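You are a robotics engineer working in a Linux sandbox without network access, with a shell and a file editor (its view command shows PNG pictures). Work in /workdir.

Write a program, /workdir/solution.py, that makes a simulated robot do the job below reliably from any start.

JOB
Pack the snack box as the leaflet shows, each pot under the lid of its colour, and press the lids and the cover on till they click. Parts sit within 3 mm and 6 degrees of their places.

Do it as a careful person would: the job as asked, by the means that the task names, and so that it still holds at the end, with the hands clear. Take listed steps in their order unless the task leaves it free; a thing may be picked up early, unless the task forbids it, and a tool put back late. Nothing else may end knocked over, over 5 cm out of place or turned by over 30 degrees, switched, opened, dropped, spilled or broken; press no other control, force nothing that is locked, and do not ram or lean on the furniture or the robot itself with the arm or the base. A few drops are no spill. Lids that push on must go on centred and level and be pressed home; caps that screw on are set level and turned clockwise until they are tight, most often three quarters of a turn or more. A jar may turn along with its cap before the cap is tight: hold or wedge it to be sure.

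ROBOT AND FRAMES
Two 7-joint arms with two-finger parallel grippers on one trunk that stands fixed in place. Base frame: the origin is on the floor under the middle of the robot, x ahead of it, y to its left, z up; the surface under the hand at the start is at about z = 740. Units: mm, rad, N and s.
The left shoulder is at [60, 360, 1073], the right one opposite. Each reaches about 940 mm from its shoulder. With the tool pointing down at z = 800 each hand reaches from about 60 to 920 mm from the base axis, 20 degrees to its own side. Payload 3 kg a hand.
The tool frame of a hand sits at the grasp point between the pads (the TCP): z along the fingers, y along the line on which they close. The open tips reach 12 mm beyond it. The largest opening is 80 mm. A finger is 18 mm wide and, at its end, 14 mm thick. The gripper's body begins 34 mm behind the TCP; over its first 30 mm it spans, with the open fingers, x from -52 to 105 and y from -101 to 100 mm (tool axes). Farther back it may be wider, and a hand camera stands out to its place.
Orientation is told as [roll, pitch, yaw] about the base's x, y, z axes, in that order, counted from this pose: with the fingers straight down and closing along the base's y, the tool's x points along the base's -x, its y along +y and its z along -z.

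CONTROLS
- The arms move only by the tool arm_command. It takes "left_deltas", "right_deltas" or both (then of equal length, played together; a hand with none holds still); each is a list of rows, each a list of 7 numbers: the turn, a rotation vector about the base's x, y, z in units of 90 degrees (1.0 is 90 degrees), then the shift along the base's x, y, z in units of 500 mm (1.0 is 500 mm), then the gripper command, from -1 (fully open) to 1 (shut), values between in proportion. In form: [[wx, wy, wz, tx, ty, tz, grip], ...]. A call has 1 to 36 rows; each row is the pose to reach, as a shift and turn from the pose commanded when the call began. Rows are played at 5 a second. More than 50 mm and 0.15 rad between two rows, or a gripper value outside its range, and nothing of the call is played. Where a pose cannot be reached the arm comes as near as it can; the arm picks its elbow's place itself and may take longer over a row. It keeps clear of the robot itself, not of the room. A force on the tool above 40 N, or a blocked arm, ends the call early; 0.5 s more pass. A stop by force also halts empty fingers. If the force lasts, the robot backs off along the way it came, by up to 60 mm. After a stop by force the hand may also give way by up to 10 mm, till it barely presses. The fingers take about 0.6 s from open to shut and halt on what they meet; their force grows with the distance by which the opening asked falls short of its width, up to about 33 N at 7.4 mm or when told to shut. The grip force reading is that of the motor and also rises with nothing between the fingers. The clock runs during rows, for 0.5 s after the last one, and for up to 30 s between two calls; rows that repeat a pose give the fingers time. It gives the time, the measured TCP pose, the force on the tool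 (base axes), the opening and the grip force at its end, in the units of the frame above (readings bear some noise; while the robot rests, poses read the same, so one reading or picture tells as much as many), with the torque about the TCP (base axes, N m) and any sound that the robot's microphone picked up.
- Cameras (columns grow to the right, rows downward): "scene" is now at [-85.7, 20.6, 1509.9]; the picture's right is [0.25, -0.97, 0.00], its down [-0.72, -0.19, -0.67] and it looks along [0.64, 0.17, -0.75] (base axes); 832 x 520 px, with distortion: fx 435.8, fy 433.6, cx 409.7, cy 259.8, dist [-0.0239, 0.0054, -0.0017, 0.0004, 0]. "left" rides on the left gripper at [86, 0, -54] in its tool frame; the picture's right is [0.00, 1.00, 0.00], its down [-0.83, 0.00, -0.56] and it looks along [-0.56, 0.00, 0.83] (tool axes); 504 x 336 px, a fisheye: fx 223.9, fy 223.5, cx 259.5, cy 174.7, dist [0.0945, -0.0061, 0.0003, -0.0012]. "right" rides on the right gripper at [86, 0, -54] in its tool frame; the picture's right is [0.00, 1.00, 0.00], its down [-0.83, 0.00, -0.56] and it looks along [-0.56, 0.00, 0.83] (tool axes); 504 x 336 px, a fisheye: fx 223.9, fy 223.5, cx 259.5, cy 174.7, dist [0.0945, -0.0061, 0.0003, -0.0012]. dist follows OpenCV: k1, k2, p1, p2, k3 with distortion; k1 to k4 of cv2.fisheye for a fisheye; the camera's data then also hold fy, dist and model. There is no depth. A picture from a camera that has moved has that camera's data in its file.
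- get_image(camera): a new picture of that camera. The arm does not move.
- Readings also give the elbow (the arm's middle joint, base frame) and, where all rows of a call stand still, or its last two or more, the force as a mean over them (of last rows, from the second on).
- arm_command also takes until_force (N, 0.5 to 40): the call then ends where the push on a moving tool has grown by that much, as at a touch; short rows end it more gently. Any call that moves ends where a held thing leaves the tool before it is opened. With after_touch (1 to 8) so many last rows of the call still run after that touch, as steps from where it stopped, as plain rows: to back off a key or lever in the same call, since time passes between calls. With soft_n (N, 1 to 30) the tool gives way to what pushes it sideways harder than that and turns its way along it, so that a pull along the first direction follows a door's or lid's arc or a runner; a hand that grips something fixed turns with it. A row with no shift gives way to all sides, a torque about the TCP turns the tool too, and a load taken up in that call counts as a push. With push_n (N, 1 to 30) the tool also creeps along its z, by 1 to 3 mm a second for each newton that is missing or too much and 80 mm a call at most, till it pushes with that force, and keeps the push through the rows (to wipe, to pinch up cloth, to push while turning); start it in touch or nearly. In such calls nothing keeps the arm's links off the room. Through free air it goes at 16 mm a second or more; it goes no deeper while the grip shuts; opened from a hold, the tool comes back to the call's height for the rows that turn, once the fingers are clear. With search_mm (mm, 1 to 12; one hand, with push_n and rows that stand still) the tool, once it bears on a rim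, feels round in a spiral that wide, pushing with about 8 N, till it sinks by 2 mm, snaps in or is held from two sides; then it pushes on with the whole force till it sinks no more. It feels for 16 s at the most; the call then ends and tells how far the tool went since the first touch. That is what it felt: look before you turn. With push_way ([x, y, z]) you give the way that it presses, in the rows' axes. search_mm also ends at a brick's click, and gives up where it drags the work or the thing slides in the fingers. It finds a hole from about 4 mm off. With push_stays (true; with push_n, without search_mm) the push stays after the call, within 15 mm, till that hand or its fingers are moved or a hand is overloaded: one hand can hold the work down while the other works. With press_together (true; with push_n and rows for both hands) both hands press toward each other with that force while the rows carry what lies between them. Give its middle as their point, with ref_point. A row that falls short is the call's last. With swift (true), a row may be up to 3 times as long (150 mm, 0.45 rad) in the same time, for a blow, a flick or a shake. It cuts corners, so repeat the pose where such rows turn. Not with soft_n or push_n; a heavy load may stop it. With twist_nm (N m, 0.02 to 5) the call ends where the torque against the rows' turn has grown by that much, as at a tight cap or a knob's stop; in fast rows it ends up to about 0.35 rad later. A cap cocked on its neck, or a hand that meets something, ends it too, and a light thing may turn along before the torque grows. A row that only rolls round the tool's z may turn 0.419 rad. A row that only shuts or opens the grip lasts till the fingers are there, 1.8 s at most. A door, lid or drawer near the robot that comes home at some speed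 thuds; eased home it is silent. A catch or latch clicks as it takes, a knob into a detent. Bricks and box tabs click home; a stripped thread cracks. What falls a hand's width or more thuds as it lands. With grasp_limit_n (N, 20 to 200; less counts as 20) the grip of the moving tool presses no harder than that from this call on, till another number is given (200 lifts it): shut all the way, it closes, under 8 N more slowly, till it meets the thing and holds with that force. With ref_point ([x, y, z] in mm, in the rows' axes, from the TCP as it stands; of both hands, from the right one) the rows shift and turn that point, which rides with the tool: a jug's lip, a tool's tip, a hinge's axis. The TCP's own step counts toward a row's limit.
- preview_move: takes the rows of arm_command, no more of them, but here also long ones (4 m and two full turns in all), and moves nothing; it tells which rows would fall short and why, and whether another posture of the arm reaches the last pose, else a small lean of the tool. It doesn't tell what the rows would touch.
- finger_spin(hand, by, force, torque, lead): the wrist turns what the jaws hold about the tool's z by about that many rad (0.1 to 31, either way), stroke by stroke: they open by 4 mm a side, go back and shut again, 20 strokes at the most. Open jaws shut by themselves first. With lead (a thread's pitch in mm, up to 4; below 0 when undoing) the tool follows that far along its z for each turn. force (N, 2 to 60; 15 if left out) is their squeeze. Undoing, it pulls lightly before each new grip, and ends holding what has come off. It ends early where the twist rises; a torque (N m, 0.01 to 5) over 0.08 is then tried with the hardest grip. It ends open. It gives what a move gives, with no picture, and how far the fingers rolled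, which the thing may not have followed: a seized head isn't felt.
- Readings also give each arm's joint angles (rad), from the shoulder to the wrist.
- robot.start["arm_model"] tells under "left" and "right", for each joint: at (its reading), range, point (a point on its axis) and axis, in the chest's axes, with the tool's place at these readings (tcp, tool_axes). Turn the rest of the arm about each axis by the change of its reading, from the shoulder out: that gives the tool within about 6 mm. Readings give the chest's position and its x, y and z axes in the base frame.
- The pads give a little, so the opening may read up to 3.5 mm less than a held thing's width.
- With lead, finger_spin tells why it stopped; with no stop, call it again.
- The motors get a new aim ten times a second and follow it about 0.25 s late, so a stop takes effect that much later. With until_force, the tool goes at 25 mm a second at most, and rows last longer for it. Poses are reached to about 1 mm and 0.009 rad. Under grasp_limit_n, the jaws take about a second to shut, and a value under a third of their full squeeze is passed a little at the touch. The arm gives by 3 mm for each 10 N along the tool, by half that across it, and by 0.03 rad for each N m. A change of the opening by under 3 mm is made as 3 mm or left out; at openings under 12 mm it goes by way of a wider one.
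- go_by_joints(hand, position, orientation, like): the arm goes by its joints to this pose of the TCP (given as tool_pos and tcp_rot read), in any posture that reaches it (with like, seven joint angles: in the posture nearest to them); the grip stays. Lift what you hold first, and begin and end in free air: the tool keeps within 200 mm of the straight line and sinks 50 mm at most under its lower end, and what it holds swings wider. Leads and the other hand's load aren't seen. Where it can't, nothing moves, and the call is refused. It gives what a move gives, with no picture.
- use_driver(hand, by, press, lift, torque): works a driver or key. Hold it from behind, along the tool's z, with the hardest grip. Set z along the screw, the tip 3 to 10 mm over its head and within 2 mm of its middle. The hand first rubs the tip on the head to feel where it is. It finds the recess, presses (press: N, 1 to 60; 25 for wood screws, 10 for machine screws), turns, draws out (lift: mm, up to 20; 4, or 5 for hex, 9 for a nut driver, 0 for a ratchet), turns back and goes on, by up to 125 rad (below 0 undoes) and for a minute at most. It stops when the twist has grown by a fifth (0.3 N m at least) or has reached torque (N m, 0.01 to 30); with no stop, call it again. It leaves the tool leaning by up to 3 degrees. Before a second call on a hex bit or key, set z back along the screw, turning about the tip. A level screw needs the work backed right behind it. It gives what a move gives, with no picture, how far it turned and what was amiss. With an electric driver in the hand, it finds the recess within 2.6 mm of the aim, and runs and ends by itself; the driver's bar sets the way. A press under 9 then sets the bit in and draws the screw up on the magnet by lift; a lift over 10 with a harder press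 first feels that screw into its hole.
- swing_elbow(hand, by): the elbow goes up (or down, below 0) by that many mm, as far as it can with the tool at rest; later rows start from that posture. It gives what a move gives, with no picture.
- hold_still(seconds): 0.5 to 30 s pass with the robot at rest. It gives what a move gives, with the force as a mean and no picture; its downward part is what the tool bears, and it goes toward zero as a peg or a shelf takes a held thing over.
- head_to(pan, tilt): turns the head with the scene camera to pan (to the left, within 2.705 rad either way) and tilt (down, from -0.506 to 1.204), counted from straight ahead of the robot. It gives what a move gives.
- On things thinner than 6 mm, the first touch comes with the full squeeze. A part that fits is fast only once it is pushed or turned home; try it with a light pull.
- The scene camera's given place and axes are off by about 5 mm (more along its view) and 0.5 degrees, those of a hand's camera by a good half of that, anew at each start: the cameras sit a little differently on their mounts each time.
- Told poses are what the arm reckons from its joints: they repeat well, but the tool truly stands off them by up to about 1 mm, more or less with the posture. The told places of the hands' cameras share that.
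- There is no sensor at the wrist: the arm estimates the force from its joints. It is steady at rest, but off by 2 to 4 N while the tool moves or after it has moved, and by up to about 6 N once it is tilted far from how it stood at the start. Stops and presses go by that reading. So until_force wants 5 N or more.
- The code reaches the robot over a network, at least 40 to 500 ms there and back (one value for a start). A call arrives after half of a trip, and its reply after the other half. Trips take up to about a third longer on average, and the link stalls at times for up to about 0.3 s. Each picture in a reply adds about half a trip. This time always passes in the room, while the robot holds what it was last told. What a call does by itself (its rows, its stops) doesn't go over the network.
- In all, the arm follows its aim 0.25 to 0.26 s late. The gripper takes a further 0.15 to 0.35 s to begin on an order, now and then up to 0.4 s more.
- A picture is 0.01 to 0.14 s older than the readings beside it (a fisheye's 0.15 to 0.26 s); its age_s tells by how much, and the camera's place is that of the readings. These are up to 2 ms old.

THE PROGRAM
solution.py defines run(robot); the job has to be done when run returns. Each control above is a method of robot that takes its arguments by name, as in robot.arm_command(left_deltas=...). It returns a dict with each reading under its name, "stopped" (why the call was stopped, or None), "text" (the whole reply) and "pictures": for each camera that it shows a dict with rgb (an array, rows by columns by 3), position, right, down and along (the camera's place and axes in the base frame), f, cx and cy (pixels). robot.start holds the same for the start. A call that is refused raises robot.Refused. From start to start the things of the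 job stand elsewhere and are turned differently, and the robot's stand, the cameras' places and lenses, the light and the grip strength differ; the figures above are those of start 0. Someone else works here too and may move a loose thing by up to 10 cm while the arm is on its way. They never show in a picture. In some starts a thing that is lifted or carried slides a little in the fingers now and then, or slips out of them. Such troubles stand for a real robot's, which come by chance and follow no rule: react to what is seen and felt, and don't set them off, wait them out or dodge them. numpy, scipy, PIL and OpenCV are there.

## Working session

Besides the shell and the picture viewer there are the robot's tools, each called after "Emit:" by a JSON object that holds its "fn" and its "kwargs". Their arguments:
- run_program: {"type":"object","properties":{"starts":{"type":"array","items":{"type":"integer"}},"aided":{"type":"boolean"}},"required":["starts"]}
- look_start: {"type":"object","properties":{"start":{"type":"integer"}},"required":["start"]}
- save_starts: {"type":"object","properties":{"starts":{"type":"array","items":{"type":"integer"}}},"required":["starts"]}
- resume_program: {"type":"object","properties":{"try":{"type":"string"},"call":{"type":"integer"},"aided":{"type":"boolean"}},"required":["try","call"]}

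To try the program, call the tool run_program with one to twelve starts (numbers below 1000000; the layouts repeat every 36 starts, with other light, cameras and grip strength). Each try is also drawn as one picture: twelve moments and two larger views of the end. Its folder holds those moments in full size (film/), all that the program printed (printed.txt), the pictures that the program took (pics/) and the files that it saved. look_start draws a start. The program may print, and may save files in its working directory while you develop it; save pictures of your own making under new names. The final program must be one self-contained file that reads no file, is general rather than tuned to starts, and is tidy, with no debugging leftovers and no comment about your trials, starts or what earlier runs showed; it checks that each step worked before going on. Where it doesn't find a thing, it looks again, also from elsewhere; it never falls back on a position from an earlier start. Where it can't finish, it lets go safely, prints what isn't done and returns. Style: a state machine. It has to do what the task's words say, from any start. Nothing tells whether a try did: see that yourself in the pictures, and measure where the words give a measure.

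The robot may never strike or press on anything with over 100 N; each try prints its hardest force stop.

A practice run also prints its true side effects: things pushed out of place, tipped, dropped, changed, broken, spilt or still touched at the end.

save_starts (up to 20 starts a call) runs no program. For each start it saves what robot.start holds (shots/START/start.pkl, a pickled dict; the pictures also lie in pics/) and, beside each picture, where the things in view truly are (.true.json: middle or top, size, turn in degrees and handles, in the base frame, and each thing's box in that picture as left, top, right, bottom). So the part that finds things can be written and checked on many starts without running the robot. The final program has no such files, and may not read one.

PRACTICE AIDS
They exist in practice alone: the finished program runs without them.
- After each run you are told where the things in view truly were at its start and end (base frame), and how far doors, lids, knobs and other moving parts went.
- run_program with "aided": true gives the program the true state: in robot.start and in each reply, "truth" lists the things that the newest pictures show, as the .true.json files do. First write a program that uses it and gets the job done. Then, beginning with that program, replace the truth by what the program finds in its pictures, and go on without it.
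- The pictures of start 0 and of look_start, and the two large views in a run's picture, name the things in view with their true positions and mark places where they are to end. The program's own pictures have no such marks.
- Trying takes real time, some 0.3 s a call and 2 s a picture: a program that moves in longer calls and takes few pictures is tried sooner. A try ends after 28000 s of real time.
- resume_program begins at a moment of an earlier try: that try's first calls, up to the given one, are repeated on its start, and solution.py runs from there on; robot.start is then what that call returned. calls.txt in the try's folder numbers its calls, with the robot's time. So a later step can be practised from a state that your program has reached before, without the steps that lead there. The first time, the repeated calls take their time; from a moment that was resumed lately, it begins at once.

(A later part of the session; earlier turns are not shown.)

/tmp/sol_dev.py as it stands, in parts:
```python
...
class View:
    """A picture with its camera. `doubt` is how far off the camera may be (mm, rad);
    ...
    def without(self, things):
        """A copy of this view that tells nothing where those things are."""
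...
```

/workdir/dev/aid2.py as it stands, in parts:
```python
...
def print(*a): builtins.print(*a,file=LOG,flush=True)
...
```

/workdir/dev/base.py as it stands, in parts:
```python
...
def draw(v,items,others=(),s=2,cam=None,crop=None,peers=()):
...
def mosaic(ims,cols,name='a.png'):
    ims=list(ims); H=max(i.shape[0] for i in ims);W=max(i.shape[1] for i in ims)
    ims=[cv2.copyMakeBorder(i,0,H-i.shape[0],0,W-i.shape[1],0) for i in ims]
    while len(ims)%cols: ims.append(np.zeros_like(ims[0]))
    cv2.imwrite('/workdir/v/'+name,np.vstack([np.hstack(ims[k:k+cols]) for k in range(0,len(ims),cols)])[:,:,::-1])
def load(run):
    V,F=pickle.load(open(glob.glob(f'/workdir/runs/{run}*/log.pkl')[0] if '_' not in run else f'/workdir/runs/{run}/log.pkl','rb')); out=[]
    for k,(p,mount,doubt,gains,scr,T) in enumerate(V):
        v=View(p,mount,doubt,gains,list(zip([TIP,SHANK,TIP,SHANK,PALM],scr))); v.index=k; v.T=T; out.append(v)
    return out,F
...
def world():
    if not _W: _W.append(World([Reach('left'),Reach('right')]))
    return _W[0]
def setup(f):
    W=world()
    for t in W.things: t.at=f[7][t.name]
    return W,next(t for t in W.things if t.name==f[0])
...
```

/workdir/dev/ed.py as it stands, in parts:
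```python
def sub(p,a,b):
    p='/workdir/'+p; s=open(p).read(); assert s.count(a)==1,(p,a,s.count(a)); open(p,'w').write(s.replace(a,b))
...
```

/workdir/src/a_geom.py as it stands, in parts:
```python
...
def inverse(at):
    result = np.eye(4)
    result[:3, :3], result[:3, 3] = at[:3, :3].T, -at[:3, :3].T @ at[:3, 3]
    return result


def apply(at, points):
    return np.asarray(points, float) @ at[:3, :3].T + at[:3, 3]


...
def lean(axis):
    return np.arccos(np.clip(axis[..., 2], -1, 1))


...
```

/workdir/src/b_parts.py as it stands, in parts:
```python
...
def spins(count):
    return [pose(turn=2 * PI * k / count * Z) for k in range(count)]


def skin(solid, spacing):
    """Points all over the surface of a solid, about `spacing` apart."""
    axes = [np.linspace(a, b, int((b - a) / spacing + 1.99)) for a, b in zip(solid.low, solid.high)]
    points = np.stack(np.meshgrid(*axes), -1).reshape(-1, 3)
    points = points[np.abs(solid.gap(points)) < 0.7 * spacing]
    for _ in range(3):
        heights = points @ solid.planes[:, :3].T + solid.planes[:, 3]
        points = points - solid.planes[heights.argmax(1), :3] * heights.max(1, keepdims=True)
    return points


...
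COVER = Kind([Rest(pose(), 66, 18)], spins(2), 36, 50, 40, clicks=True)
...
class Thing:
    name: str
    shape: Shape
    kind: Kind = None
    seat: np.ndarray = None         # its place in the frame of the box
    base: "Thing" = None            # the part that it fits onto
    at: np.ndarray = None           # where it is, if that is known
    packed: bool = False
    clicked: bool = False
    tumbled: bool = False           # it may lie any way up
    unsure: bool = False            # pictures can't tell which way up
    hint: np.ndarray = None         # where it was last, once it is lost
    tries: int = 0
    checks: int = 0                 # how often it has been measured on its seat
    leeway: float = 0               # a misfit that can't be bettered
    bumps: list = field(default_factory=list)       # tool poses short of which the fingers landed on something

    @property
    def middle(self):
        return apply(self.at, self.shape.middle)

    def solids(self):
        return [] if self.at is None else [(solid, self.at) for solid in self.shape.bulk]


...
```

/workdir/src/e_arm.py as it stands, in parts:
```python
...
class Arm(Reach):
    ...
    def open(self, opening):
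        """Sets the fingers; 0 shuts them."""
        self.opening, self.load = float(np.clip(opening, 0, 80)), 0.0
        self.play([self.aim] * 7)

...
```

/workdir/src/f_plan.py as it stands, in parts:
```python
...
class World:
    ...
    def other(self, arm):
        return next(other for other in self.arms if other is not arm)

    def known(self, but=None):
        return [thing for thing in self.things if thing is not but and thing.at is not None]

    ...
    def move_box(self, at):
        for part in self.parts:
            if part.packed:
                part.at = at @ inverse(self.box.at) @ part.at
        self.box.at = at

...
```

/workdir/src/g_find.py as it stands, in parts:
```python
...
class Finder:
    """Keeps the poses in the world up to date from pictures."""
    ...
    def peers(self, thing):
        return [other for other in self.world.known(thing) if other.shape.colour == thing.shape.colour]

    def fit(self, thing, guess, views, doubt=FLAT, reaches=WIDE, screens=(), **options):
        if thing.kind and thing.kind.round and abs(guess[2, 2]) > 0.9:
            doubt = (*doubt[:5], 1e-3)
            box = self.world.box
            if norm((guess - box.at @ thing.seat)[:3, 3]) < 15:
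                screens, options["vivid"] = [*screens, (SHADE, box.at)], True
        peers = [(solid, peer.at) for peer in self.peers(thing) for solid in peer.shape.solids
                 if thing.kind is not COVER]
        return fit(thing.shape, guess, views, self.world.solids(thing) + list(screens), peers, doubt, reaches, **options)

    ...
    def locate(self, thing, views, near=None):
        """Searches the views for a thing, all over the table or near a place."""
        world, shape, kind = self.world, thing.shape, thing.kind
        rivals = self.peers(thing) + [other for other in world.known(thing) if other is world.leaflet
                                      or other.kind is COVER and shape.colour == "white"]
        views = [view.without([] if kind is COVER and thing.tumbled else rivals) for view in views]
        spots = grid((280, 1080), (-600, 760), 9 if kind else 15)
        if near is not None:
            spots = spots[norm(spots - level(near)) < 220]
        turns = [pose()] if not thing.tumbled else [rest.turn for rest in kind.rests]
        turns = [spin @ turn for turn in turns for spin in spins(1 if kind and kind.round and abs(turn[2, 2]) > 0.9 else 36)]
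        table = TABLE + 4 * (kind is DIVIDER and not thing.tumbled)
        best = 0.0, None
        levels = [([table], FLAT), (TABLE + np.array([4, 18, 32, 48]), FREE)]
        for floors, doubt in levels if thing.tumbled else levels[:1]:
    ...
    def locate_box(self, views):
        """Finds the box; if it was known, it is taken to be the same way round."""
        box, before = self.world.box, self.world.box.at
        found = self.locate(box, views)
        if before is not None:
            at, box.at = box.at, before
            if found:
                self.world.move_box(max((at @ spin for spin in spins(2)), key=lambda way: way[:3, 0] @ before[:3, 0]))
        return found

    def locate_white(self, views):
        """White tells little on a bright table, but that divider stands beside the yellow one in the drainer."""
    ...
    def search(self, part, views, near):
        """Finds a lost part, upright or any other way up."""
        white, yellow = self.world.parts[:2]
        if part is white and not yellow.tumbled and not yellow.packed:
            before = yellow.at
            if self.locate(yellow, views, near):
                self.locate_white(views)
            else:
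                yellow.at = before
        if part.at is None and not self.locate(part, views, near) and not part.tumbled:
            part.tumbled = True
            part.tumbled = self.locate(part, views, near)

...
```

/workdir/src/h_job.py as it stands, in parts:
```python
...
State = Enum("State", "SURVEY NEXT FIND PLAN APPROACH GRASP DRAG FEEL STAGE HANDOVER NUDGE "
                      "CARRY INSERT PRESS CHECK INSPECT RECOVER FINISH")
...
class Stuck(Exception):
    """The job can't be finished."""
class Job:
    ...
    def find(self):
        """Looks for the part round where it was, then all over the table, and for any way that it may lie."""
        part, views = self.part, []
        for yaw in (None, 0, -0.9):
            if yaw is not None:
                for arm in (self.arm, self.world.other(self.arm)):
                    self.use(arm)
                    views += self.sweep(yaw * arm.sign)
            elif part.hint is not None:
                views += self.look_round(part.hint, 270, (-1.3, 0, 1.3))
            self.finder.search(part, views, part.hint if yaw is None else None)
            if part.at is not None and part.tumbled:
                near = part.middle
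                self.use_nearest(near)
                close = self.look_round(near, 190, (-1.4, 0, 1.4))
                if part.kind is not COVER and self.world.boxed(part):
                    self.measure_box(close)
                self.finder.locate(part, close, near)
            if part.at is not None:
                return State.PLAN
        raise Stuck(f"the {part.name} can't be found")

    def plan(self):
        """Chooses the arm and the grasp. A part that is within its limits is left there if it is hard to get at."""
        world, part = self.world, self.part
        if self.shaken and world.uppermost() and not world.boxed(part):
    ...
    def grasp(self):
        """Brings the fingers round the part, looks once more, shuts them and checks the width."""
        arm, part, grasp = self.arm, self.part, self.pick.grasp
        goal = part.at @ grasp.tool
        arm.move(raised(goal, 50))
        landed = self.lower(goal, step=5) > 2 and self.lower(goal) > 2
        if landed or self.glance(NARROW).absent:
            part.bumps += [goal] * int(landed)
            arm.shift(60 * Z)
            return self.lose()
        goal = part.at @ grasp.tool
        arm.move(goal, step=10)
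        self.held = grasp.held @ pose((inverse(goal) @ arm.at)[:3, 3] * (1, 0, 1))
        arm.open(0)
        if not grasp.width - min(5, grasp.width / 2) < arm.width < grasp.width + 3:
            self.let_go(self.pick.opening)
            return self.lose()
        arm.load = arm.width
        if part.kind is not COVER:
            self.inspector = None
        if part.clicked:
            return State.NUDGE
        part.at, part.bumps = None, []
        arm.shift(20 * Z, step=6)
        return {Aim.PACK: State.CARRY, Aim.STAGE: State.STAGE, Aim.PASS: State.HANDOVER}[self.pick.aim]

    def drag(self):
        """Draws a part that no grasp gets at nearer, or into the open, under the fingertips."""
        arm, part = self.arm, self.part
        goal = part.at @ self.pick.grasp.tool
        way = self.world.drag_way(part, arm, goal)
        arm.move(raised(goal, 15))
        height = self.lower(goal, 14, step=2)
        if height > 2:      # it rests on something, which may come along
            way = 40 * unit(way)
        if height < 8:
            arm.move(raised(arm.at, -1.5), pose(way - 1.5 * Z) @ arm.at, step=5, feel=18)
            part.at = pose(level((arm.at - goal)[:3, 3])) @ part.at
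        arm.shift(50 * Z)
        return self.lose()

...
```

```bash
cd /workdir; cat dev/base.py dev/wrap.py dev/hook_drop.py dev/ed.py dev/build.py; ls runs | tail -20; sed -n 1,60p runs/031_start6/log.txt | cut -c1-220
```

```text
import sys,pickle,glob,json,time,os
for _f in sorted(glob.glob('/workdir/src/*.py')): exec(compile(open(_f).read(),_f,'exec'))
NAMES={'teal snack box':'box','green toddler spoon':'spoon','orange toddler fork':'fork','snack box cover':'cover','small drainer':'drainer'}
def short(n): return NAMES.get(n,n.replace('snack ','').replace('pot lid','lid'))
def tpose(t):
    a=np.radians(t['yaw'])+(PI/2 if short(t['name']) in('spoon','fork','ice pack') else 0)
    return pose(t['centre'][:2]+[t['foot_top_z'][0]],a*Z)
def truth(i):
    T={}
    for c in ['scene','left','right']:
        for t in json.load(open(f'/workdir/shots/{i}/pics/000_{c}.true.json'))['things']: T[short(t['name'])]=tpose(t)
    return T
def draw(v,items,others=(),s=2,cam=None,crop=None,peers=()):
    im=cv2.resize(np.clip(v.rgb*1.1,0,255).astype(np.uint8),None,fx=s,fy=s,interpolation=cv2.INTER_CUBIC); cam=v.at if cam is None else cam; U=[]
    for sh,at in items:
        P,N,sc=v.outline(sh,at,[o for o in others if o[1] is not at],list(peers),cam)
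        if not len(P): continue
        off,ok=v.edges(P,N,sc,sh.colour,2,cam); uv=(v.project(P,cam)[0]+0.5)*s-0.5; U.append(uv)
        for u,o,k in zip(uv,off,ok): cv2.circle(im,(int(round(u[0])),int(round(u[1]))),1 if s>1.2 else 0,(0,0,255) if k and abs(o)<1.1 else (255,0,255),-1)
    if crop:
        U=np.vstack(U) if U else np.array([[250*s,170*s]]); c=((U.min(0)+U.max(0))/2).astype(int); im=cv2.copyMakeBorder(im,crop,crop,crop,crop,0)[c[1]+crop//2:c[1]+crop//2+crop,c[0]+crop//2:c[0]+crop//2+crop]
    return im
def mosaic(ims,cols,name='a.png'):
    ims=list(ims); H=max(i.shape[0] for i in ims);W=max(i.shape[1] for i in ims)
    ims=[cv2.copyMakeBorder(i,0,H-i.shape[0],0,W-i.shape[1],0) for i in ims]
    while len(ims)%cols: ims.append(np.zeros_like(ims[0]))
    cv2.imwrite('/workdir/v/'+name,np.vstack([np.hstack(ims[k:k+cols]) for k in range(0,len(ims),cols)])[:,:,::-1])
def load(run):
    V,F=pickle.load(open(glob.glob(f'/workdir/runs/{run}*/log.pkl')[0] if '_' not in run else f'/workdir/runs/{run}/log.pkl','rb')); out=[]
    for k,(p,mount,doubt,gains,scr,T) in enumerate(V):
        v=View(p,mount,doubt,gains,list(zip([TIP,SHANK,TIP,SHANK,PALM],scr))); v.index=k; v.T=T; out.append(v)
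    return out,F
_W=[]
def world():
    if not _W: _W.append(World([Reach('left'),Reach('right')]))
    return _W[0]
def setup(f):
    W=world()
    for t in W.things: t.at=f[7][t.name]
    return W,next(t for t in W.things if t.name==f[0])
def showfit(V,f,k=0,s=2,crop=None):
    W,t=setup(f); return draw(V[f[1][k]],[(t.shape,f[3])],W.solids(t),s,f[5][k],crop,[(so,p.at) for p in Finder(W).peers(t) for so in p.shape.solids])


# ======== dev wrapper
import pickle, time, traceback
DEV = dict(@OPTS@)
_LOG = open('log.txt', 'w'); _T = {}; _VIEWS = []; _FITS = []
_NAMES = {'teal snack box': 'box', 'green toddler spoon': 'spoon', 'orange toddler fork': 'fork', 'snack box cover': 'cover', 'small drainer': 'drainer'}
def _short(n): return _NAMES.get(n, n.replace('snack ', '').replace('pot lid', 'lid'))
def _log(*a): print(*a, file=_LOG, flush=True)
def _r(v, k=1): return '[' + ' '.join('%.*f' % (k, x) for x in v) + ']'
def _tpose(t):
    a = np.radians(t['yaw']) + (PI / 2 if _short(t['name']) in ('spoon', 'fork', 'ice pack') else 0)
    return pose(t['centre'][:2] + [t['foot_top_z'][0]], a * Z)
class _Robot:
    def __init__(s, r):
        s.r = r; s.start = r.start; s.Refused = r.Refused; s.n = 0; s.t = 0; s.upd(r.start); s.pecks = 0
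    def upd(s, L):
        for t in L.get('truth') or []: _T[_short(t['name'])] = t
        s.t = L.get('t', s.t); return L
    def __getattr__(s, k):
        def f(**kw):
            s.n += 1
            try: L = s.upd(getattr(s.r, k)(**kw))
            except s.r.Refused as e: _log('   REFUSED', k, e); raise
            if k == 'go_by_joints': _log('  UNWIND')
            if k == 'preview_move': _log('    preview', {a: b for a, b in L.items() if 'short' in a})
            if k == 'arm_command':
                h = 'left' if 'left_deltas' in kw else 'right'; rows = kw[h + '_deltas']
                extra = {a: b for a, b in L.items() if not a.startswith(('left', 'right', 'chest', 'head ', 'stopped')) and a not in ('t', 'text', 'truth', 'pictures', 'stopped') and b}
                _log('    #%d' % s.n, h[0], len(rows), 'd', _r(np.array(rows[-1][3:6]) * 500), '->', _r(L[h + '_tool_pos']), 'F', _r(L[h + '_contact_force']), 'w', L[h + '_grip_width'], 'J', _r(L[h + '_joint angles'][:3]), ('STOP ' + L['stopped'][11:17]+L['stopped'].split(':')[-1][:32]) if L['stopped'] else '', extra or '')
            return L
        return f
def _err(thing, at):
    t = _T.get(thing.name)
    if t is None or at is None: return ''
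    tp = _tpose(t); d = apply(at, thing.shape.middle) - t['centre']
    if t['tilt'] < 3: d[2] = at[2, 3] - tp[2, 3]
    y = np.degrees(heading(at[:3, 0]) - heading(tp[:3, 0])); per = 360 if thing.name in ('spoon', 'fork', 'box') else 180
    return 'err ' + _r(d) + ('' if thing.kind and thing.kind.round else ' yaw %.1f' % ((y + per / 2) % per - per / 2)) + ' tilt %.0f/%d' % (np.degrees(lean(at[:3, 2])), t['tilt'])
def _rel(part):
    if part.name not in _T or 'box' not in _T: return ''
    o = inverse(_tpose(_T['box']) @ part.seat) @ _tpose(_T[part.name])
    return 'true ' + _r(o[:3, 3]) + ' yaw %.0f tilt %d' % (0 if part.kind.round else (np.degrees(heading(o[:3, 0])) + 90) % 180 - 90, _T[part.name]['tilt'])
_fit0 = Finder.fit; _quiet = [0]
def _fit(self, thing, guess, views, doubt=FLAT, *a, **k):
    r = _fit0(self, thing, guess, views, doubt, *a, **k)
    if not _quiet[0]:
        _log('   fit', thing.name, 'v%s' % [getattr(v, 'index', -1) for v in views], 's%.2f n%d' % (r.support, r.count), 'moved', _r((r.at - guess)[:3, 3]), _err(thing, r.at), ('mount ' + _r(r.mount[:3, 3]) + _r(turn_of(r.mount), 4)) if k.get('calibrate') else '')
    _FITS.append((thing.name, [getattr(v, 'index', -1) for v in views], guess, r.at, r.support, r.cameras, _quiet[0], {t.name: t.at for t in self.world.things}))
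    return r
Finder.fit = _fit
_low0 = Job.lower
def _lower(self, *a, **k):
    h = _low0(self, *a, **k); _log('  LOW %.1f' % h); return h
Job.lower = _lower
_loc0 = Finder.locate; _sc0 = Finder.score; _SC = []
def _score(self, *a): _SC.append(_sc0(self, *a)); return _SC[-1]
def _locate(self, thing, *a, **k):
    _quiet[0] += 1; _SC.clear(); t0 = time.time(); r = _loc0(self, thing, *a, **k); _quiet[0] -= 1
    _log('   locate', thing.name, r, 'tumbled' * bool(thing.tumbled), _r(_SC, 2), _err(thing, thing.at), '%.0fs' % (time.time() - t0)); return r
Finder.locate = _locate; Finder.score = _score
_v0 = View.__init__
def _vinit(self, picture, mount, doubt, gains=None, screens=()):
    _v0(self, picture, mount, doubt, gains, screens); self.index = len(_VIEWS)
    _VIEWS.append((picture, mount, doubt, self.gains, [at for _, at in screens], dict(_T)))
View.__init__ = _vinit
def _state(name):
    f = getattr(Job, name)
    def g(self):
        _log('%s %s %s #%d t%.0f' % (name.upper(), self.part and self.part.name, self.arm.side, self.robot.n, self.robot.t))
        hook = globals().get('_before_' + name)
        if hook: hook(self)
        _up = self.world.uppermost(); r = f(self); p = self.part
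        if name == 'plan' and r is State.APPROACH: k = self.pick; t = p.at @ k.grasp.tool; _log('  pick', k.aim.name, k.arm.side, 'c%.0f lean%.0f slack%.0f open%.0f' % (k.cost, np.degrees(lean(-t[:3, 2])), k.arm.slack(t), k.opening), _r(k.grasp.held[:3, 3]))
        if name == 'check' and p.at is not None: _log('  RESULT', p.name, p.packed, 'misfit %.2f' % self.world.misfit(p), 'seen', _r((inverse(self.world.box.at @ p.seat) @ p.at)[:3, 3]), _rel(p))
        if name == 'inspect':
            for p in _up: _log('  INSPECT', p.name, p.packed, 'LOST' if p.at is None else 'misfit %.2f' % self.world.misfit(p), _rel(p))
        return r
    setattr(Job, name, g)
for _s in State: _state(_s.name.lower())
@HOOKS@
def run(robot):
    t0 = time.time(); job = Job(_Robot(robot))
    try: job.run()
    except SystemExit: pass
    except Exception: _log(traceback.format_exc()); print(traceback.format_exc()[-600:])
    _log('real %.0f cpu %.0f' % (time.time() - t0, time.process_time()))
    pickle.dump((_VIEWS, _FITS), open('log.pkl', 'wb'))
_DROPPED = set(); _RNG = None
def _before_carry(job):
    global _RNG
    part, arm = job.part, job.arm
    if _RNG is None: _RNG = np.random.default_rng(int(abs(job.robot.start['right_tool_pos'][0]) * 10) + DEV.get('seed', 0))
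    if part.name in _DROPPED or _RNG.random() > (0.9 if part.kind in (DIVIDER, ICE, COVER) else 0.6): _DROPPED.add(part.name); return
    _DROPPED.add(part.name)
    twin = job.world.seating(part, arm, job.held)[1]
    if twin is None: return
    held = twin @ job.held; goal = raised(job.world.seat(part) @ held, part.kind.hover)
    pts = np.vstack([hand_skin(arm.width), apply(inverse(job.held), part.shape.skin)])
    poses = arm.course(arm.aim, job.world.route(arm, arm.at, goal, pts), 22)
    k = max(2, int(len(poses) * _RNG.uniform(0.1, 1.0)))
    _log('  DROP at %d/%d' % (k, len(poses)))
    poses = poses[:k + 3]; head, tail = poses[:-5], poses[-5:]
    if head: arm.play(head)
    arm.opening = min(80, arm.load + 20); arm.load = 0
    arm.play(tail + tail[-1:] * 4)
    raise Dropped
def sub(p,a,b):
    p='/workdir/'+p; s=open(p).read(); assert s.count(a)==1,(p,a,s.count(a)); open(p,'w').write(s.replace(a,b))
def between(p,a,b,new):
    p='/workdir/'+p; s=open(p).read(); i=s.index(a); j=s.index(b,i+1); open(p,'w').write(s[:i]+new+s[j:])
import sys,glob
src=''.join(open(f).read() for f in sorted(glob.glob('/workdir/src/*.py')))
if len(sys.argv)>1:
    w=open('/workdir/dev/wrap.py').read().replace('@OPTS@',sys.argv[2] if len(sys.argv)>2 else '')
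    src+=w.replace('@HOOKS@',open('/workdir/dev/hooks.py').read())
open('/workdir/solution.py','w').write(src); compile(src,'s','exec'); print(len(src.splitlines()),'lines')
027_start32
027_start33
027_start34
028_start0
029_start30
029_start31
029_start32
030_start108
030_start111
030_start113
030_start117
030_start118
030_start121
031_start14
031_start16
031_start19
031_start2
031_start22
031_start6
032_start22
SURVEY white divider left #0 t0
    #1 l 11 d [-115.1 360.9 -62.7] -> [399.5 520.2 999.9] F [0.7 -2.7 -1.5] w 80.0 J [-0.1 -0.5 -0.4]  
    #2 r 8 d [-147.2 -219.9 -42.4] -> [399.8 -520.5 1000.1] F [-0.1 0.5 0.2] w 80.0 J [-0.2 -0.4 -0.3]  
   locate box True  [0.91 0.93 0.92 0.93 0.93] err [1.0 -1.1 -0.0] yaw 179.9 tilt 0/0 0s
    #3 l 5 d [0.1 -0.0 0.0] -> [400.7 519.9 1000.0] F [1.4 -2.9 -1.0] w 80.0 J [-0.1 -0.5 -0.4]  
    #4 r 19 d [46.2 582.6 -86.3] -> [446.2 62.9 913.8] F [-1.3 -0.1 -0.6] w 80.0 J [0.4 0.3 0.5]  
    #6 r 17 d [-1.7 -81.4 -0.0] -> [444.7 -18.6 913.7] F [-0.9 0.8 -0.3] w 80.0 J [0.1 0.2 0.7]  
    #8 r 17 d [81.0 -7.5 0.0] -> [525.8 -26.4 913.8] F [0.4 0.9 -0.3] w 80.0 J [-0.2 0.4 0.8]  
    #10 r 6 d [-25.8 33.5 -62.0] -> [500.2 6.9 851.4] F [-0.6 -0.2 -0.6] w 80.0 J [-0.0 0.5 0.7]  
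    #12 r 21 d [-27.9 9.7 0.1] -> [472.2 16.8 851.7] F [0.5 1.1 -0.2] w 80.0 J [0.4 0.4 0.4]  
    #14 r 13 d [4.3 16.2 0.0] -> [475.7 33.3 851.6] F [0.0 -0.3 -0.2] w 80.0 J [0.6 0.4 0.2]  
   fit box v[3, 4, 5, 6, 7, 8] s0.96 n1039 moved [-1.3 0.9 -0.0] err [-0.3 -0.2 -0.0] yaw 180.0 tilt 0/0 mount [2.6 -0.5 -2.0][-0.0039 0.0012 0.0046]
    #16 r 14 d [-46.2 -373.1 98.3] -> [429.7 -340.1 949.8] F [-0.3 0.1 -1.0] w 80.0 J [0.1 -0.3 -0.1]  
    #18 r 12 d [290.1 0.0 0.0] -> [719.6 -339.8 949.6] F [0.0 0.2 -0.8] w 80.0 J [0.1 0.5 -0.1]  
    #20 r 11 d [0.1 279.9 0.1] -> [719.8 -59.9 950.6] F [-1.2 -0.4 -0.3] w 80.0 J [0.4 0.7 0.0]  
    #22 r 12 d [-290.0 -0.0 -0.1] -> [430.4 -60.8 949.8] F [0.4 1.2 -0.6] w 80.0 J [0.6 -0.0 0.1]  
    #24 r 16 d [-30.1 -459.8 50.0] -> [399.7 -520.4 1000.0] F [-0.2 2.0 0.3] w 80.0 J [0.0 -0.5 -0.5]  
    #25 l 18 d [46.7 -542.0 -85.9] -> [447.2 -22.0 914.0] F [1.2 -0.5 -1.4] w 80.0 J [0.4 0.2 0.4]  
    #27 l 17 d [-5.8 81.4 0.0] -> [441.0 59.4 914.0] F [1.0 -2.7 0.3] w 80.0 J [0.2 0.1 0.5]  
    #29 l 17 d [80.9 11.5 0.0] -> [522.3 71.2 914.1] F [-0.1 -0.8 -0.2] w 80.0 J [0.0 0.3 0.6]  
    #31 l 6 d [-23.9 -34.9 -62.0] -> [498.1 36.2 851.5] F [-0.3 -1.6 -1.4] w 80.0 J [0.1 0.4 0.5]  
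    #33 l 12 d [-16.8 2.2 0.2] -> [481.0 38.2 852.2] F [0.9 -1.9 -1.3] w 80.0 J [0.3 0.3 0.3]  
    #35 l 21 d [-5.9 -29.1 -0.0] -> [475.7 9.3 851.9] F [2.9 -2.2 -0.8] w 80.0 J [0.7 0.3 0.0]  
   fit box v[13, 14, 15, 16, 17, 18] s0.91 n990 moved [0.1 0.1 0.0] err [-0.2 -0.1 0.0] yaw 179.7 tilt 0/0 mount [-1.5 -2.8 -0.1][-0.0045 0.0043 -0.0011]
    #37 l 17 d [-45.5 470.8 97.9] -> [429.2 480.0 950.4] F [0.3 -2.1 -1.1] w 80.0 J [0.1 -0.3 -0.5]  
    #39 l 12 d [290.2 0.0 -0.1] -> [720.3 479.7 949.8] F [-0.7 -3.0 0.3] w 80.0 J [0.2 0.5 -0.4]  
    #41 l 12 d [-0.1 -309.9 0.0] -> [720.2 170.3 950.4] F [-2.1 -2.4 0.2] w 80.0 J [0.6 0.6 -0.3]  
    #43 l 12 d [-290.0 -0.1 -0.1] -> [430.1 169.8 950.1] F [0.3 -2.8 1.6] w 80.0 J [0.7 -0.2 -0.3]  
   fit leaflet v[3, 4, 5, 6, 7, 8, 9, 10, 11, 12, 13, 14, 15, 16, 17, 18, 19, 20, 21, 22] s0.75 n655 moved [0.9 -6.5 0.5]  
   locate red pot True  [0.90 0.90 0.31 0.83] err [-1.2 0.3 -0.0] tilt 0/0 1s
   locate green pot True  [0.84 0.23 0.81 0.83] err [-0.7 0.2 -0.1] tilt 0/0 0s
   locate yellow pot True  [0.91 0.89 0.22 0.24] err [-1.1 -0.1 0.1] tilt 0/0 1s
   locate purple pot True  [0.81 0.81 0.81 0.18] err [-0.3 -0.3 -0.0] tilt 0/0 0s
   locate cover True  [0.89 0.88 0.86 0.86 0.86] err [0.5 -1.2 -0.1] yaw -0.2 tilt 0/0 0s
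   locate ice pack True  [0.90 0.90 0.90 0.91 0.92] err [-0.4 -0.0 0.0] yaw -0.3 tilt 0/0 1s
   locate red lid True  [0.96 0.96 0.96 0.96] err [0.1 -0.6 0.0] tilt 0/0 0s
   locate green lid True  [0.96 0.96 0.96 0.07] err [-0.2 0.0 0.1] tilt 0/0 0s
   locate yellow lid True  [0.96 0.95 0.07 0.96] err [0.2 -0.2 0.0] tilt 0/0 0s
   locate purple lid True  [0.94 0.94 0.94 0.94] err [-0.2 -0.3 0.1] tilt 0/0 1s
   locate spoon True  [0.86 0.55 0.39 0.78 0.36] err [0.8 -1.3 -0.1] yaw -0.1 tilt 0/0 1s
   locate fork True  [0.66 0.41 0.29 0.66 0.44] err [0.1 -0.7 0.0] yaw -0.3 tilt 0/0 3s
   locate yellow divider True  [0.76 0.75 0.56 0.63 0.76] err [0.9 0.6 0.1] yaw 0.4 tilt 0/0 1s
   fit white divider v[11, 5, 15, 21] s0.00 n231 moved [0.0 0.0 0.0] err [87.2 8.7 0.1] yaw 0.4 tilt 0/0 
   fit white divider v[6, 16, 5, 11] s0.90 n118 moved [-1.3 0.1 0.0] err [-0.8 0.6 0.1] yaw 0.3 tilt 0/0 
NEXT white divider left #44 t89
PLAN white divider left #44 t89
  pick PACK left c2 lean0 slack104 open18 [-0.0 0.0 26.5]
APPROACH white divider left #44 t89
    #45 l 17 d [223.2 -166.3 -119.5] -> [653.4 3.5 830.3] F [-0.4 -1.6 -0.3] w 17.7 J [0.6 0.7 -0.1]  
   fit white divider v[23] s0.93 n28 moved [0.6 -0.1 0.0] err [-0.1 0.6 0.1] yaw 0.1 tilt 0/0 
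GRASP white divider left #46 t101
    #47 l 3 d [0.6 -0.0 -9.9] -> [654.1 3.8 820.3] F [-0.3 -2.4 -0.6] w 17.7 J [0.6 0.8 -0.1]  
    #48 l 12 d [-0.1 -0.1 -49.9] -> [653.4 4.0 770.6] F [-1.2 -1.9 -0.1] w 17.7 J [0.6 0.9 -0.1]  
  LOW 0.0
   fit white divider v[24] s0.89 n35 moved [0.3 -0.2 0.0] err [0.2 0.4 0.1] yaw 0.2 tilt 0/0 
    #50 l 3 d [0.5 -0.3 0.0] -> [654.6 3.9 770.9] F [-1.4 -2.6 -0.5] w 17.7 J [0.6 0.9 -0.1]  
    #51 l 7 d [0.0 0.0 0.0] -> [654.5 3.0 771.0] F [-0.9 -2.1 -0.6] w 3.7 J [0.6 0.9 -0.1]  
    #52 l 6 d [0.0 0.0 20.0] -> [654.5 3.1 790.3] F [0.0 -2.5 -1.4] w 3.7 J [0.6 0.8 -0.1]  
CARRY white divider left #52 t111
  DROP at 2/11
```

```bash
cd /workdir; sed -n '61,140p' runs/031_start6/log.txt | grep -v '^    #' | cut -c1-200; echo ------; grep -v '^    #' runs/031_start14/log.txt | sed -n '18,120p' | cut -c1-170
```

```text
RECOVER white divider left #53 t114
FIND white divider left #55 t119
   locate yellow divider True  [0.79 0.80 0.80 0.66 0.41] err [-0.4 -1.3 -0.1] yaw 0.2 tilt 0/0 0s
   fit white divider v[25, 27, 26] s0.00 n218 moved [0.0 0.0 0.0] err [84.9 12.7 3.9] yaw -4.8 tilt 0/90 
   fit white divider v[25, 27, 26] s0.23 n103 moved [1.1 -2.3 0.0] err [-0.6 2.5 3.9] yaw -4.5 tilt 0/90 
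   locate white divider False tumbled [0.04 0.05 0.03 0.01 0.04 0.05 0.03 0.04 0.01 0.02 0.00 0.00 0.00 0.00 0.00 0.00 0.01 0.00 0.03 0.00 0.00]  2s
   locate yellow divider True  [0.80 0.83 0.45 0.58 0.44] err [-0.3 -0.2 -0.0] yaw 0.3 tilt 0/0 0s
   fit white divider v[34, 25, 30, 27] s0.00 n270 moved [0.0 0.0 0.0] err [85.0 13.8 4.0] yaw -4.7 tilt 0/90 
   fit white divider v[34, 25, 27, 30] s0.05 n129 moved [0.0 0.0 -0.0] err [-1.6 5.8 4.0] yaw -4.4 tilt 0/90 
   locate white divider False tumbled [0.29 0.14 0.29 0.32 0.16 0.37 0.32 0.33 0.28 0.32 0.33 0.16 0.15 0.17 0.16 0.39 0.27 0.43 0.34 0.38 0.00]  11s
  UNWIND
   locate yellow divider True  [0.78 0.80 0.51 0.42 0.53] err [-0.3 0.5 0.1] yaw 0.4 tilt 0/0 1s
   fit white divider v[34, 25, 38, 30] s0.00 n257 moved [0.0 0.0 0.0] err [85.0 14.6 4.1] yaw -4.6 tilt 0/90 
   fit white divider v[34, 25, 38, 27] s0.03 n126 moved [0.3 -0.1 -0.0] err [-1.4 6.4 4.0] yaw -4.7 tilt 0/90 
   locate white divider False tumbled [0.33 0.32 0.26 0.32 0.31 0.34 0.28 0.32 0.27 0.00 0.33 0.27 0.32 0.34 0.29 0.41 0.38 0.45 0.30 0.00 0.00]  18s
FINISH white divider left #97 t210
real 181 cpu 42
------
   locate fork True  [0.75 0.61 0.60 0.40 0.62] err [1.8 -0.6 0.0] yaw 0.4 tilt 0/0 2s
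   locate yellow divider True  [0.52 0.52 0.62 0.52 0.48] err [1.7 1.2 -0.0] yaw 0.0 tilt 0/0 1s
   fit white divider v[5, 11, 16, 18] s0.84 n92 moved [-1.7 -0.4 -0.0] err [0.7 0.4 -0.1] yaw -0.1 tilt 0/0 
   fit white divider v[11, 15, 10, 17] s0.00 n223 moved [0.0 0.0 0.0] err [83.1 33.5 0.0] yaw 0.0 tilt 0/0 
NEXT white divider left #46 t101
PLAN white divider left #46 t101
  pick PACK right c2 lean0 slack157 open18 [-0.0 0.0 26.5]
APPROACH white divider right #47 t112
   fit white divider v[23] s0.94 n31 moved [-0.9 -0.2 0.0] err [-0.2 0.2 -0.1] yaw -0.2 tilt 0/0 
GRASP white divider right #49 t117
  LOW 0.3
   fit white divider v[24] s0.73 n37 moved [-0.0 0.1 0.0] err [-0.3 0.3 -0.0] yaw -0.4 tilt 0/0 
CARRY white divider right #55 t129
  DROP at 9/20
RECOVER white divider right #57 t134
FIND white divider right #59 t139
   locate yellow divider True  [0.80 0.80 0.80 0.38 0.39] err [1.1 0.6 0.0] yaw -0.6 tilt 0/0 0s
   fit white divider v[27, 26, 25] s0.00 n190 moved [0.0 0.0 0.0] err [123.6 -3.6 11.1] yaw 31.4 tilt 0/66 
   fit white divider v[27, 26, 25] s0.01 n103 moved [-0.1 -0.1 0.0] err [42.5 -35.4 11.0] yaw 31.4 tilt 0/66 
   locate white divider True tumbled [0.35 0.36 0.36 0.33 0.49 0.50 0.49 0.49 0.36 0.35 0.61 0.58 0.58 0.57 0.83 0.80 0.82 0.59 0.79 0.62 0.00] err [0.4 -0.1 2.0] yaw -0.
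   locate white divider True tumbled [0.16 0.16 0.16 0.16 0.40 0.39 0.39 0.37 0.09 0.09 0.72 0.57 0.57 0.61 0.81 0.84 0.84 0.80 0.80 0.80 0.84 0.00] err [0.5 -0.2 1.0] ya
PLAN white divider right #71 t166
  pick DRAG right c2 lean14 slack207 open0 [-3.8 16.4 36.2]
APPROACH white divider right #71 t166
  UNWIND
   fit white divider v[31] s0.89 n100 moved [-0.4 -0.3 -0.0] err [0.0 -0.4 1.0] yaw 0.1 tilt 66/66 
DRAG white divider right #75 t183
  LOW -9.1
FIND white divider right #79 t197
   locate yellow divider True  [0.53 0.52 0.52 0.41 0.39] err [0.4 1.6 0.0] yaw -0.3 tilt 0/0 0s
   fit white divider v[32, 33, 34] s0.00 n170 moved [-0.1 -0.0 -0.0] err [127.6 -16.1 15.0] yaw -8.3 tilt 0/85 
   fit white divider v[32, 33, 34] s0.10 n94 moved [1.4 0.3 -0.0] err [44.5 -36.4 15.0] yaw -8.7 tilt 0/85 
   locate white divider True tumbled [0.57 0.08 0.58 0.07 0.62 0.43 0.61 0.43 0.43 0.43 0.61 0.60 0.61 0.61 0.64 0.58 0.62 0.60 0.60 0.61 0.00] err [0.6 1.0 -1.7] yaw 0.1
   locate white divider True tumbled [0.61 0.66 0.59 0.65 0.07 0.42 0.06 0.05 0.40 0.39] err [0.5 0.7 -1.6] yaw 0.1 tilt 90/85 1s
PLAN white divider right #91 t224
  pick PASS left c30 lean0 slack93 open38 [34.0 -10.9 15.0]
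APPROACH white divider left #92 t232
   fit white divider v[38] s0.79 n121 moved [0.5 -1.2 0.0] err [1.0 -0.5 -1.6] yaw 0.1 tilt 90/85 
GRASP white divider left #94 t237
  LOW 11.9
  LOW 11.9
FIND white divider left #98 t245
  UNWIND
   locate yellow divider True  [0.64 0.64 0.43 0.64 0.64] err [0.8 1.4 0.1] yaw 0.3 tilt 0/0 0s
   fit white divider v[39, 41, 40] s0.05 n78 moved [-0.0 -0.4 -0.0] err [43.6 -37.8 15.1] yaw -7.7 tilt 0/85 
   fit white divider v[41] s0.00 n26 moved [0.0 0.0 0.0] err [128.0 -15.9 15.1] yaw -7.7 tilt 0/85 
   locate white divider True tumbled [0.16 0.17 0.16 0.18 0.16 0.18 0.57 0.16 0.63 0.17 0.62 0.68 0.63 0.62 0.69 0.62 0.49 0.48 0.69 0.68 0.00] err [2.0 -0.6 -1.6] yaw 0.
   locate white divider True tumbled [0.12 0.24 0.13 0.55 0.13 0.64 0.13 0.21 0.08 0.63 0.67 0.65 0.66 0.77 0.77 0.66 0.77 0.32 0.31 0.07 0.77 0.00] err [0.7 -0.3 1.6] ya
PLAN white divider left #112 t280
  pick PASS left c31 lean7 slack95 open38 [48.0 -10.9 15.0]
APPROACH white divider left #112 t280
   fit white divider v[45] s0.83 n106 moved [0.0 0.1 -0.1] err [0.8 -0.3 1.5] yaw 0.1 tilt 83/85 
GRASP white divider left #114 t290
  LOW 5.6
  LOW 5.5
FIND white divider left #118 t299
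   locate yellow divider True  [0.64 0.64 0.40 0.36 0.64] err [0.9 1.4 0.1] yaw 0.2 tilt 0/0 0s
   fit white divider v[46, 48, 47] s0.08 n84 moved [0.5 -0.6 -0.0] err [44.2 -38.0 15.1] yaw -7.9 tilt 0/85 
   fit white divider v[48] s0.00 n24 moved [0.0 0.0 0.0] err [128.1 -15.9 15.1] yaw -7.8 tilt 0/85 
   locate white divider True tumbled [0.15 0.16 0.16 0.16 0.16 0.16 0.63 0.63 0.20 0.16 0.51 0.63 0.69 0.62 0.62 0.69 0.08 0.69 0.48 0.09 0.00] err [1.7 -0.7 -1.6] yaw 0.
   locate white divider True tumbled [0.13 0.13 0.13 0.54 0.23 0.65 0.14 0.09 0.64 0.05] err [2.0 -0.4 -1.6] yaw 0.4 tilt 90/85 1s
PLAN white divider left #130 t328
  pick PASS right c34 lean30 slack129 open38 [17.7 -13.8 15.0]
APPROACH white divider right #131 t336
   fit white divider v[52] s0.81 n129 moved [-1.4 -0.5 0.1] err [0.7 -1.0 -1.5] yaw 0.0 tilt 90/85 
GRASP white divider right #133 t341
  LOW 11.2
  LOW 11.3
FIND white divider right #137 t349
   locate yellow divider True  [0.63 0.62 0.62 0.63 0.32] err [1.1 1.3 0.0] yaw -0.5 tilt 0/0 0s
   fit white divider v[55] s0.00 n61 moved [0.0 0.0 0.0] err [128.4 -16.5 15.0] yaw -8.5 tilt 0/85 
   fit white divider v[55, 54, 53] s0.05 n98 moved [0.3 -0.9 0.0] err [44.1 -37.7 15.0] yaw -8.5 tilt 0/85 
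   locate white divider True tumbled [0.59 0.59 0.08 0.63 0.43 0.08 0.09 0.64 0.59 0.08 0.61 0.64 0.60 0.60 0.59 0.64 0.61 0.60 0.64 0.62 0.00] err [1.4 -0.8 -1.7] yaw 0.
   locate white divider True tumbled [0.42 0.61 0.06 0.66 0.63 0.36 0.41 0.70 0.07 0.39] err [0.8 -0.1 -1.6] yaw 0.0 tilt 90/85 1s
PLAN white divider right #149 t376
  pick PASS left c35 lean0 slack92 open38 [-34.0 11.0 15.0]
APPROACH white divider left #150 t384
   fit white divider v[59] s0.78 n125 moved [0.2 -0.7 0.1] err [1.0 -0.8 -1.5] yaw 0.1 tilt 90/85 
GRASP white divider left #152 t389
  LOW 11.5
  LOW 11.5
FIND white divider left #156 t398
   locate yellow divider True  [0.65 0.66 0.41 0.37 0.38] err [1.2 1.1 0.1] yaw 0.5 tilt 0/0 0s
   fit white divider v[60, 62, 61] s0.09 n81 moved [0.8 -0.6 0.0] err [44.9 -38.4 15.1] yaw -7.7 tilt 0/85 
   fit white divider v[62] s0.00 n25 moved [0.0 0.0 0.0] err [128.3 -16.0 15.1] yaw -7.5 tilt 0/85 
   locate white divider True tumbled [0.17 0.17 0.17 0.16 0.17 0.15 0.56 0.16 0.15 0.06 0.63 0.63 0.63 0.68 0.69 0.69 0.09 0.62 0.07 0.63 0.00] err [1.0 -0.5 2.2] yaw 0.4
   locate white divider True tumbled [0.14 0.14 0.55 0.12 0.25 0.65 0.09 0.13 0.08 0.63 0.64 0.76 0.64 0.66 0.66 0.76 0.30 0.30 0.29 0.76 0.76 0.00] err [0.9 -0.4 1.3] ya
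PLAN white divider left #168 t427
  pick PASS left c38 lean15 slack49 open44 [48.9 -12.9 15.0]
APPROACH white divider left #168 t427
   fit white divider v[66] s0.80 n127 moved [-0.1 -0.4 -0.1] err [0.8 -0.8 1.2] yaw 0.2 tilt 84/85 
GRASP white divider left #170 t437
  LOW 5.2
  LOW 5.2
FIND white divider left #174 t446
   locate yellow divider True  [0.65 0.65 0.43 0.37 0.65] err [1.1 1.1 0.1] yaw 0.2 tilt 0/0 0s
   fit white divider v[69, 68] s0.00 n65 moved [0.0 0.0 0.0] err [128.3 -16.2 15.1] yaw -7.8 tilt 0/85 
   fit white divider v[67, 69, 68] s0.09 n92 moved [0.8 -1.1 0.0] err [44.8 -38.6 15.1] yaw -8.0 tilt 0/85 
   locate white divider True tumbled [0.17 0.15 0.16 0.16 0.17 0.16 0.56 0.16 0.63 0.16 0.64 0.64 0.62 0.69 0.69 0.63 0.69 0.64 0.50 0.08 0.00] err [2.1 -0.8 -1.6] yaw 0.
   locate white divider True tumbled [0.25 0.54 0.13 0.13 0.64 0.21 0.13 0.15 0.23 0.63 0.76 0.65 0.64 0.30 0.65 0.76 0.65 0.31 0.24 0.76 0.76 0.00] err [0.9 -0.6 1.6] ya
PLAN white divider left #186 t474
  pick DRAG right c1 lean0 slack127 open0 [0.2 -16.5 16.9]
APPROACH white divider right #187 t484
```

```bash
cd /workdir; for f in runs/0[12]*/log.txt runs/03*/log.txt; do grep -v '^    #' $f | awk -v f=$f '/^DRAG/{l=$0; getline; print f, l, $0}'; done | awk '{print $1,$3,$4,$NF}' | sed 's/runs.//; s/.log.txt//' | tr '\n' ';' | cut -c1-2500
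```

```text
021_start5 spoon left -1.5;021_start8 purple lid -0.4;022_start3 yellow divider -0.2;022_start3 ice pack 0.0;022_start7 cover left 0.8;022_start7 cover left 0.6;022_start7 cover left 0.9;023_start0 spoon left -0.1;023_start0 spoon left -0.1;023_start24 yellow divider -0.2;023_start28 yellow divider -1.3;023_start28 yellow divider -3.1;026_start24 white divider -0.2;026_start24 yellow divider -0.0;026_start30 white divider 3.8;027_start0 yellow divider -10.2;027_start0 spoon left 0.1;027_start30 white divider 0.2;027_start30 white divider 0.7;027_start31 white divider 3.3;027_start31 white divider 0.4;027_start31 yellow pot -1.9;027_start34 yellow divider 5.5;029_start30 white divider 0.3;029_start30 white divider 0.5;030_start108 spoon left 0.1;030_start113 spoon left -0.3;031_start14 white divider -9.1;031_start14 white divider -3.4;031_start2 white divider 2.6;
```

```bash
cd /workdir; cat > dev/t_white.py <<'EOF'
exec(open('/workdir/dev/base.py').read())
V,F=load('031_start6')
f=[f for f in F if f[0]=='white divider' and f[1]==[25,27,26]][-1]
W,t=setup(f); fd=Finder(W)
T=V[27].T['white divider']; print(T)
print('drainer',W.drainer.at[:3,3],V[27].T['drainer']['centre'])
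t.tumbled=True; t.at=None
w0=View.without
def wo(self,things): return w0(self,[x for x in things if x is not W.drainer])
View.without=wo
sc=[];s0=Finder.score
def s(self,th,r,v):
    x=s0(self,th,r,v); sc.append((round(x,2),r.count,np.round(apply(r.at,th.shape.middle)-T['centre']).tolist(),round(np.degrees(lean(r.at[:3,2]))))); return x
Finder.score=s
for vs,near in ((V[25:28],np.array(T['centre'])),(V[25:36],None)):
    sc.clear(); t.at=None; t0=time.time()
    print(fd.locate(t,vs,near),time.time()-t0); 
    for x in sorted(sc,reverse=True)[:6]: print('  ',x)
mosaic([draw(v,[(t.shape,t.at)] if t.at is not None else [],s=1.3) for v in V[25:28]],3)
EOF
python3 dev/t_white.py
```

```text
{'name': 'white divider', 'centre': [656.0, -3.0, 755.0], 'size': [127.0, 4.0, 30.0], 'yaw': -80.0, 'tilt': 90, 'foot_top_z': [753.0, 757.0]}
drainer [675.95021347   3.75687874 739.92466649] [676.0, 5.0, 746.0]
True 3.072596788406372
   (np.float64(0.92), 154, [-0.0, -1.0, 1.0], 91)
   (np.float64(0.92), 151, [-0.0, -1.0, 1.0], 88)
   (np.float64(0.92), 150, [-0.0, -1.0, 1.0], 88)
   (np.float64(0.92), 145, [-0.0, -1.0, 1.0], 88)
   (np.float64(0.91), 155, [-0.0, -1.0, 1.0], 92)
   (np.float64(0.8), 150, [-0.0, -1.0, 1.0], 91)
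True 11.024899959564209
   (np.float64(0.93), 275, [-0.0, -1.0, 1.0], 90)
   (np.float64(0.93), 273, [-0.0, -1.0, 1.0], 90)
   (np.float64(0.93), 256, [-0.0, -1.0, 1.0], 89)
   (np.float64(0.93), 256, [-0.0, -1.0, 1.0], 89)
   (np.float64(0.92), 255, [-0.0, -1.0, 1.0], 89)
   (np.float64(0.63), 269, [-12.0, -2.0, 14.0], 6)
```

```bash
cd /workdir; cp -r src dev/src_031; python3 - <<'EOF'
exec(open('/workdir/dev/ed.py').read())
sub('src/b_parts.py','''    unsure: bool = False            # pictures can't tell which way up
''','''    unsure: bool = False            # pictures can't tell which way up
    blends: bool = False            # it may lie on a thing of its own colour
''')
sub('src/b_parts.py','''def skin(solid, spacing):''','''def same_way(at, before):
    """The pose or its half turn, whichever is headed more like the one before."""
    return max((at @ spin for spin in spins(2)), key=lambda way: way[:3, 0] @ before[:3, 0])


def skin(solid, spacing):''')
sub('src/g_find.py','''        rivals = self.peers(thing) + [other for other in world.known(thing) if other is world.leaflet
                                      or other.kind is COVER and shape.colour == "white"]
        views = [view.without([] if kind is COVER and thing.tumbled else rivals) for view in views]
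''','''        views = [view.without(self.rivals(thing)) for view in views]
''')
sub('src/g_find.py','''    def fit(self, thing, guess''','''    def rivals(self, thing):
        """The things that a search could take for this one."""
        if thing.kind is COVER and thing.tumbled:
            return []
        return [other for other in self.world.known(thing)
                if other is self.world.leaflet or other.kind is COVER and thing.shape.colour == "white"
                or other in self.peers(thing) and not thing.blends]

    def fit(self, thing, guess''')
sub('src/g_find.py','''self.world.move_box(max((at @ spin for spin in spins(2)), key=lambda way: way[:3, 0] @ before[:3, 0]))''','''self.world.move_box(same_way(at, before))''')
sub('src/g_find.py','''        white, yellow = self.world.parts[:2]
        if part is white and not yellow.tumbled and not yellow.packed:
            before = yellow.at
            if self.locate(yellow, views, near):
                self.locate_white(views)
            else:
                yellow.at = before
''','''        drainer, (white, yellow) = self.world.drainer, self.world.parts[:2]
        if part is white and not yellow.tumbled and not yellow.packed:
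            before = yellow.at
            if self.locate(yellow, views, near):
                if before is not None and drainer.at is not None:
                    drainer.at = same_way(yellow.at, before) @ inverse(before) @ drainer.at
                self.locate_white(views)
            else:
                yellow.at = before
''')
sub('src/h_job.py','''                return State.PLAN
        raise Stuck(f"the {part.name} can't be found")
''','''                return State.PLAN
        if part.blends:
            raise Stuck(f"the {part.name} can't be found")
        part.blends = True
        return State.FIND
''')
sub('src/h_job.py','''        part.at, part.bumps = None, []
''','''        part.at, part.bumps, part.blends = None, [], False
''')
sub('src/h_job.py','''        if height > 2:      # it rests on something, which may come along
''','''        if not -4 < height < 2:     # it rests on something, which may come along
''')
EOF
cp dev/hook_drop.py dev/hooks.py; python3 dev/build.py dev; awk 'length>120{print FILENAME":"FNR": "length}' src/*.py
```

```text
2045 lines
src/d_fit.py:94: 121
src/d_fit.py:154: 121
src/e_arm.py:80: 125
src/f_plan.py:143: 121
src/f_plan.py:153: 121
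src/f_plan.py:304: 123
src/g_find.py:31: 121
src/g_find.py:106: 125
src/h_job.py:361: 127
src/h_job.py:385: 124
```

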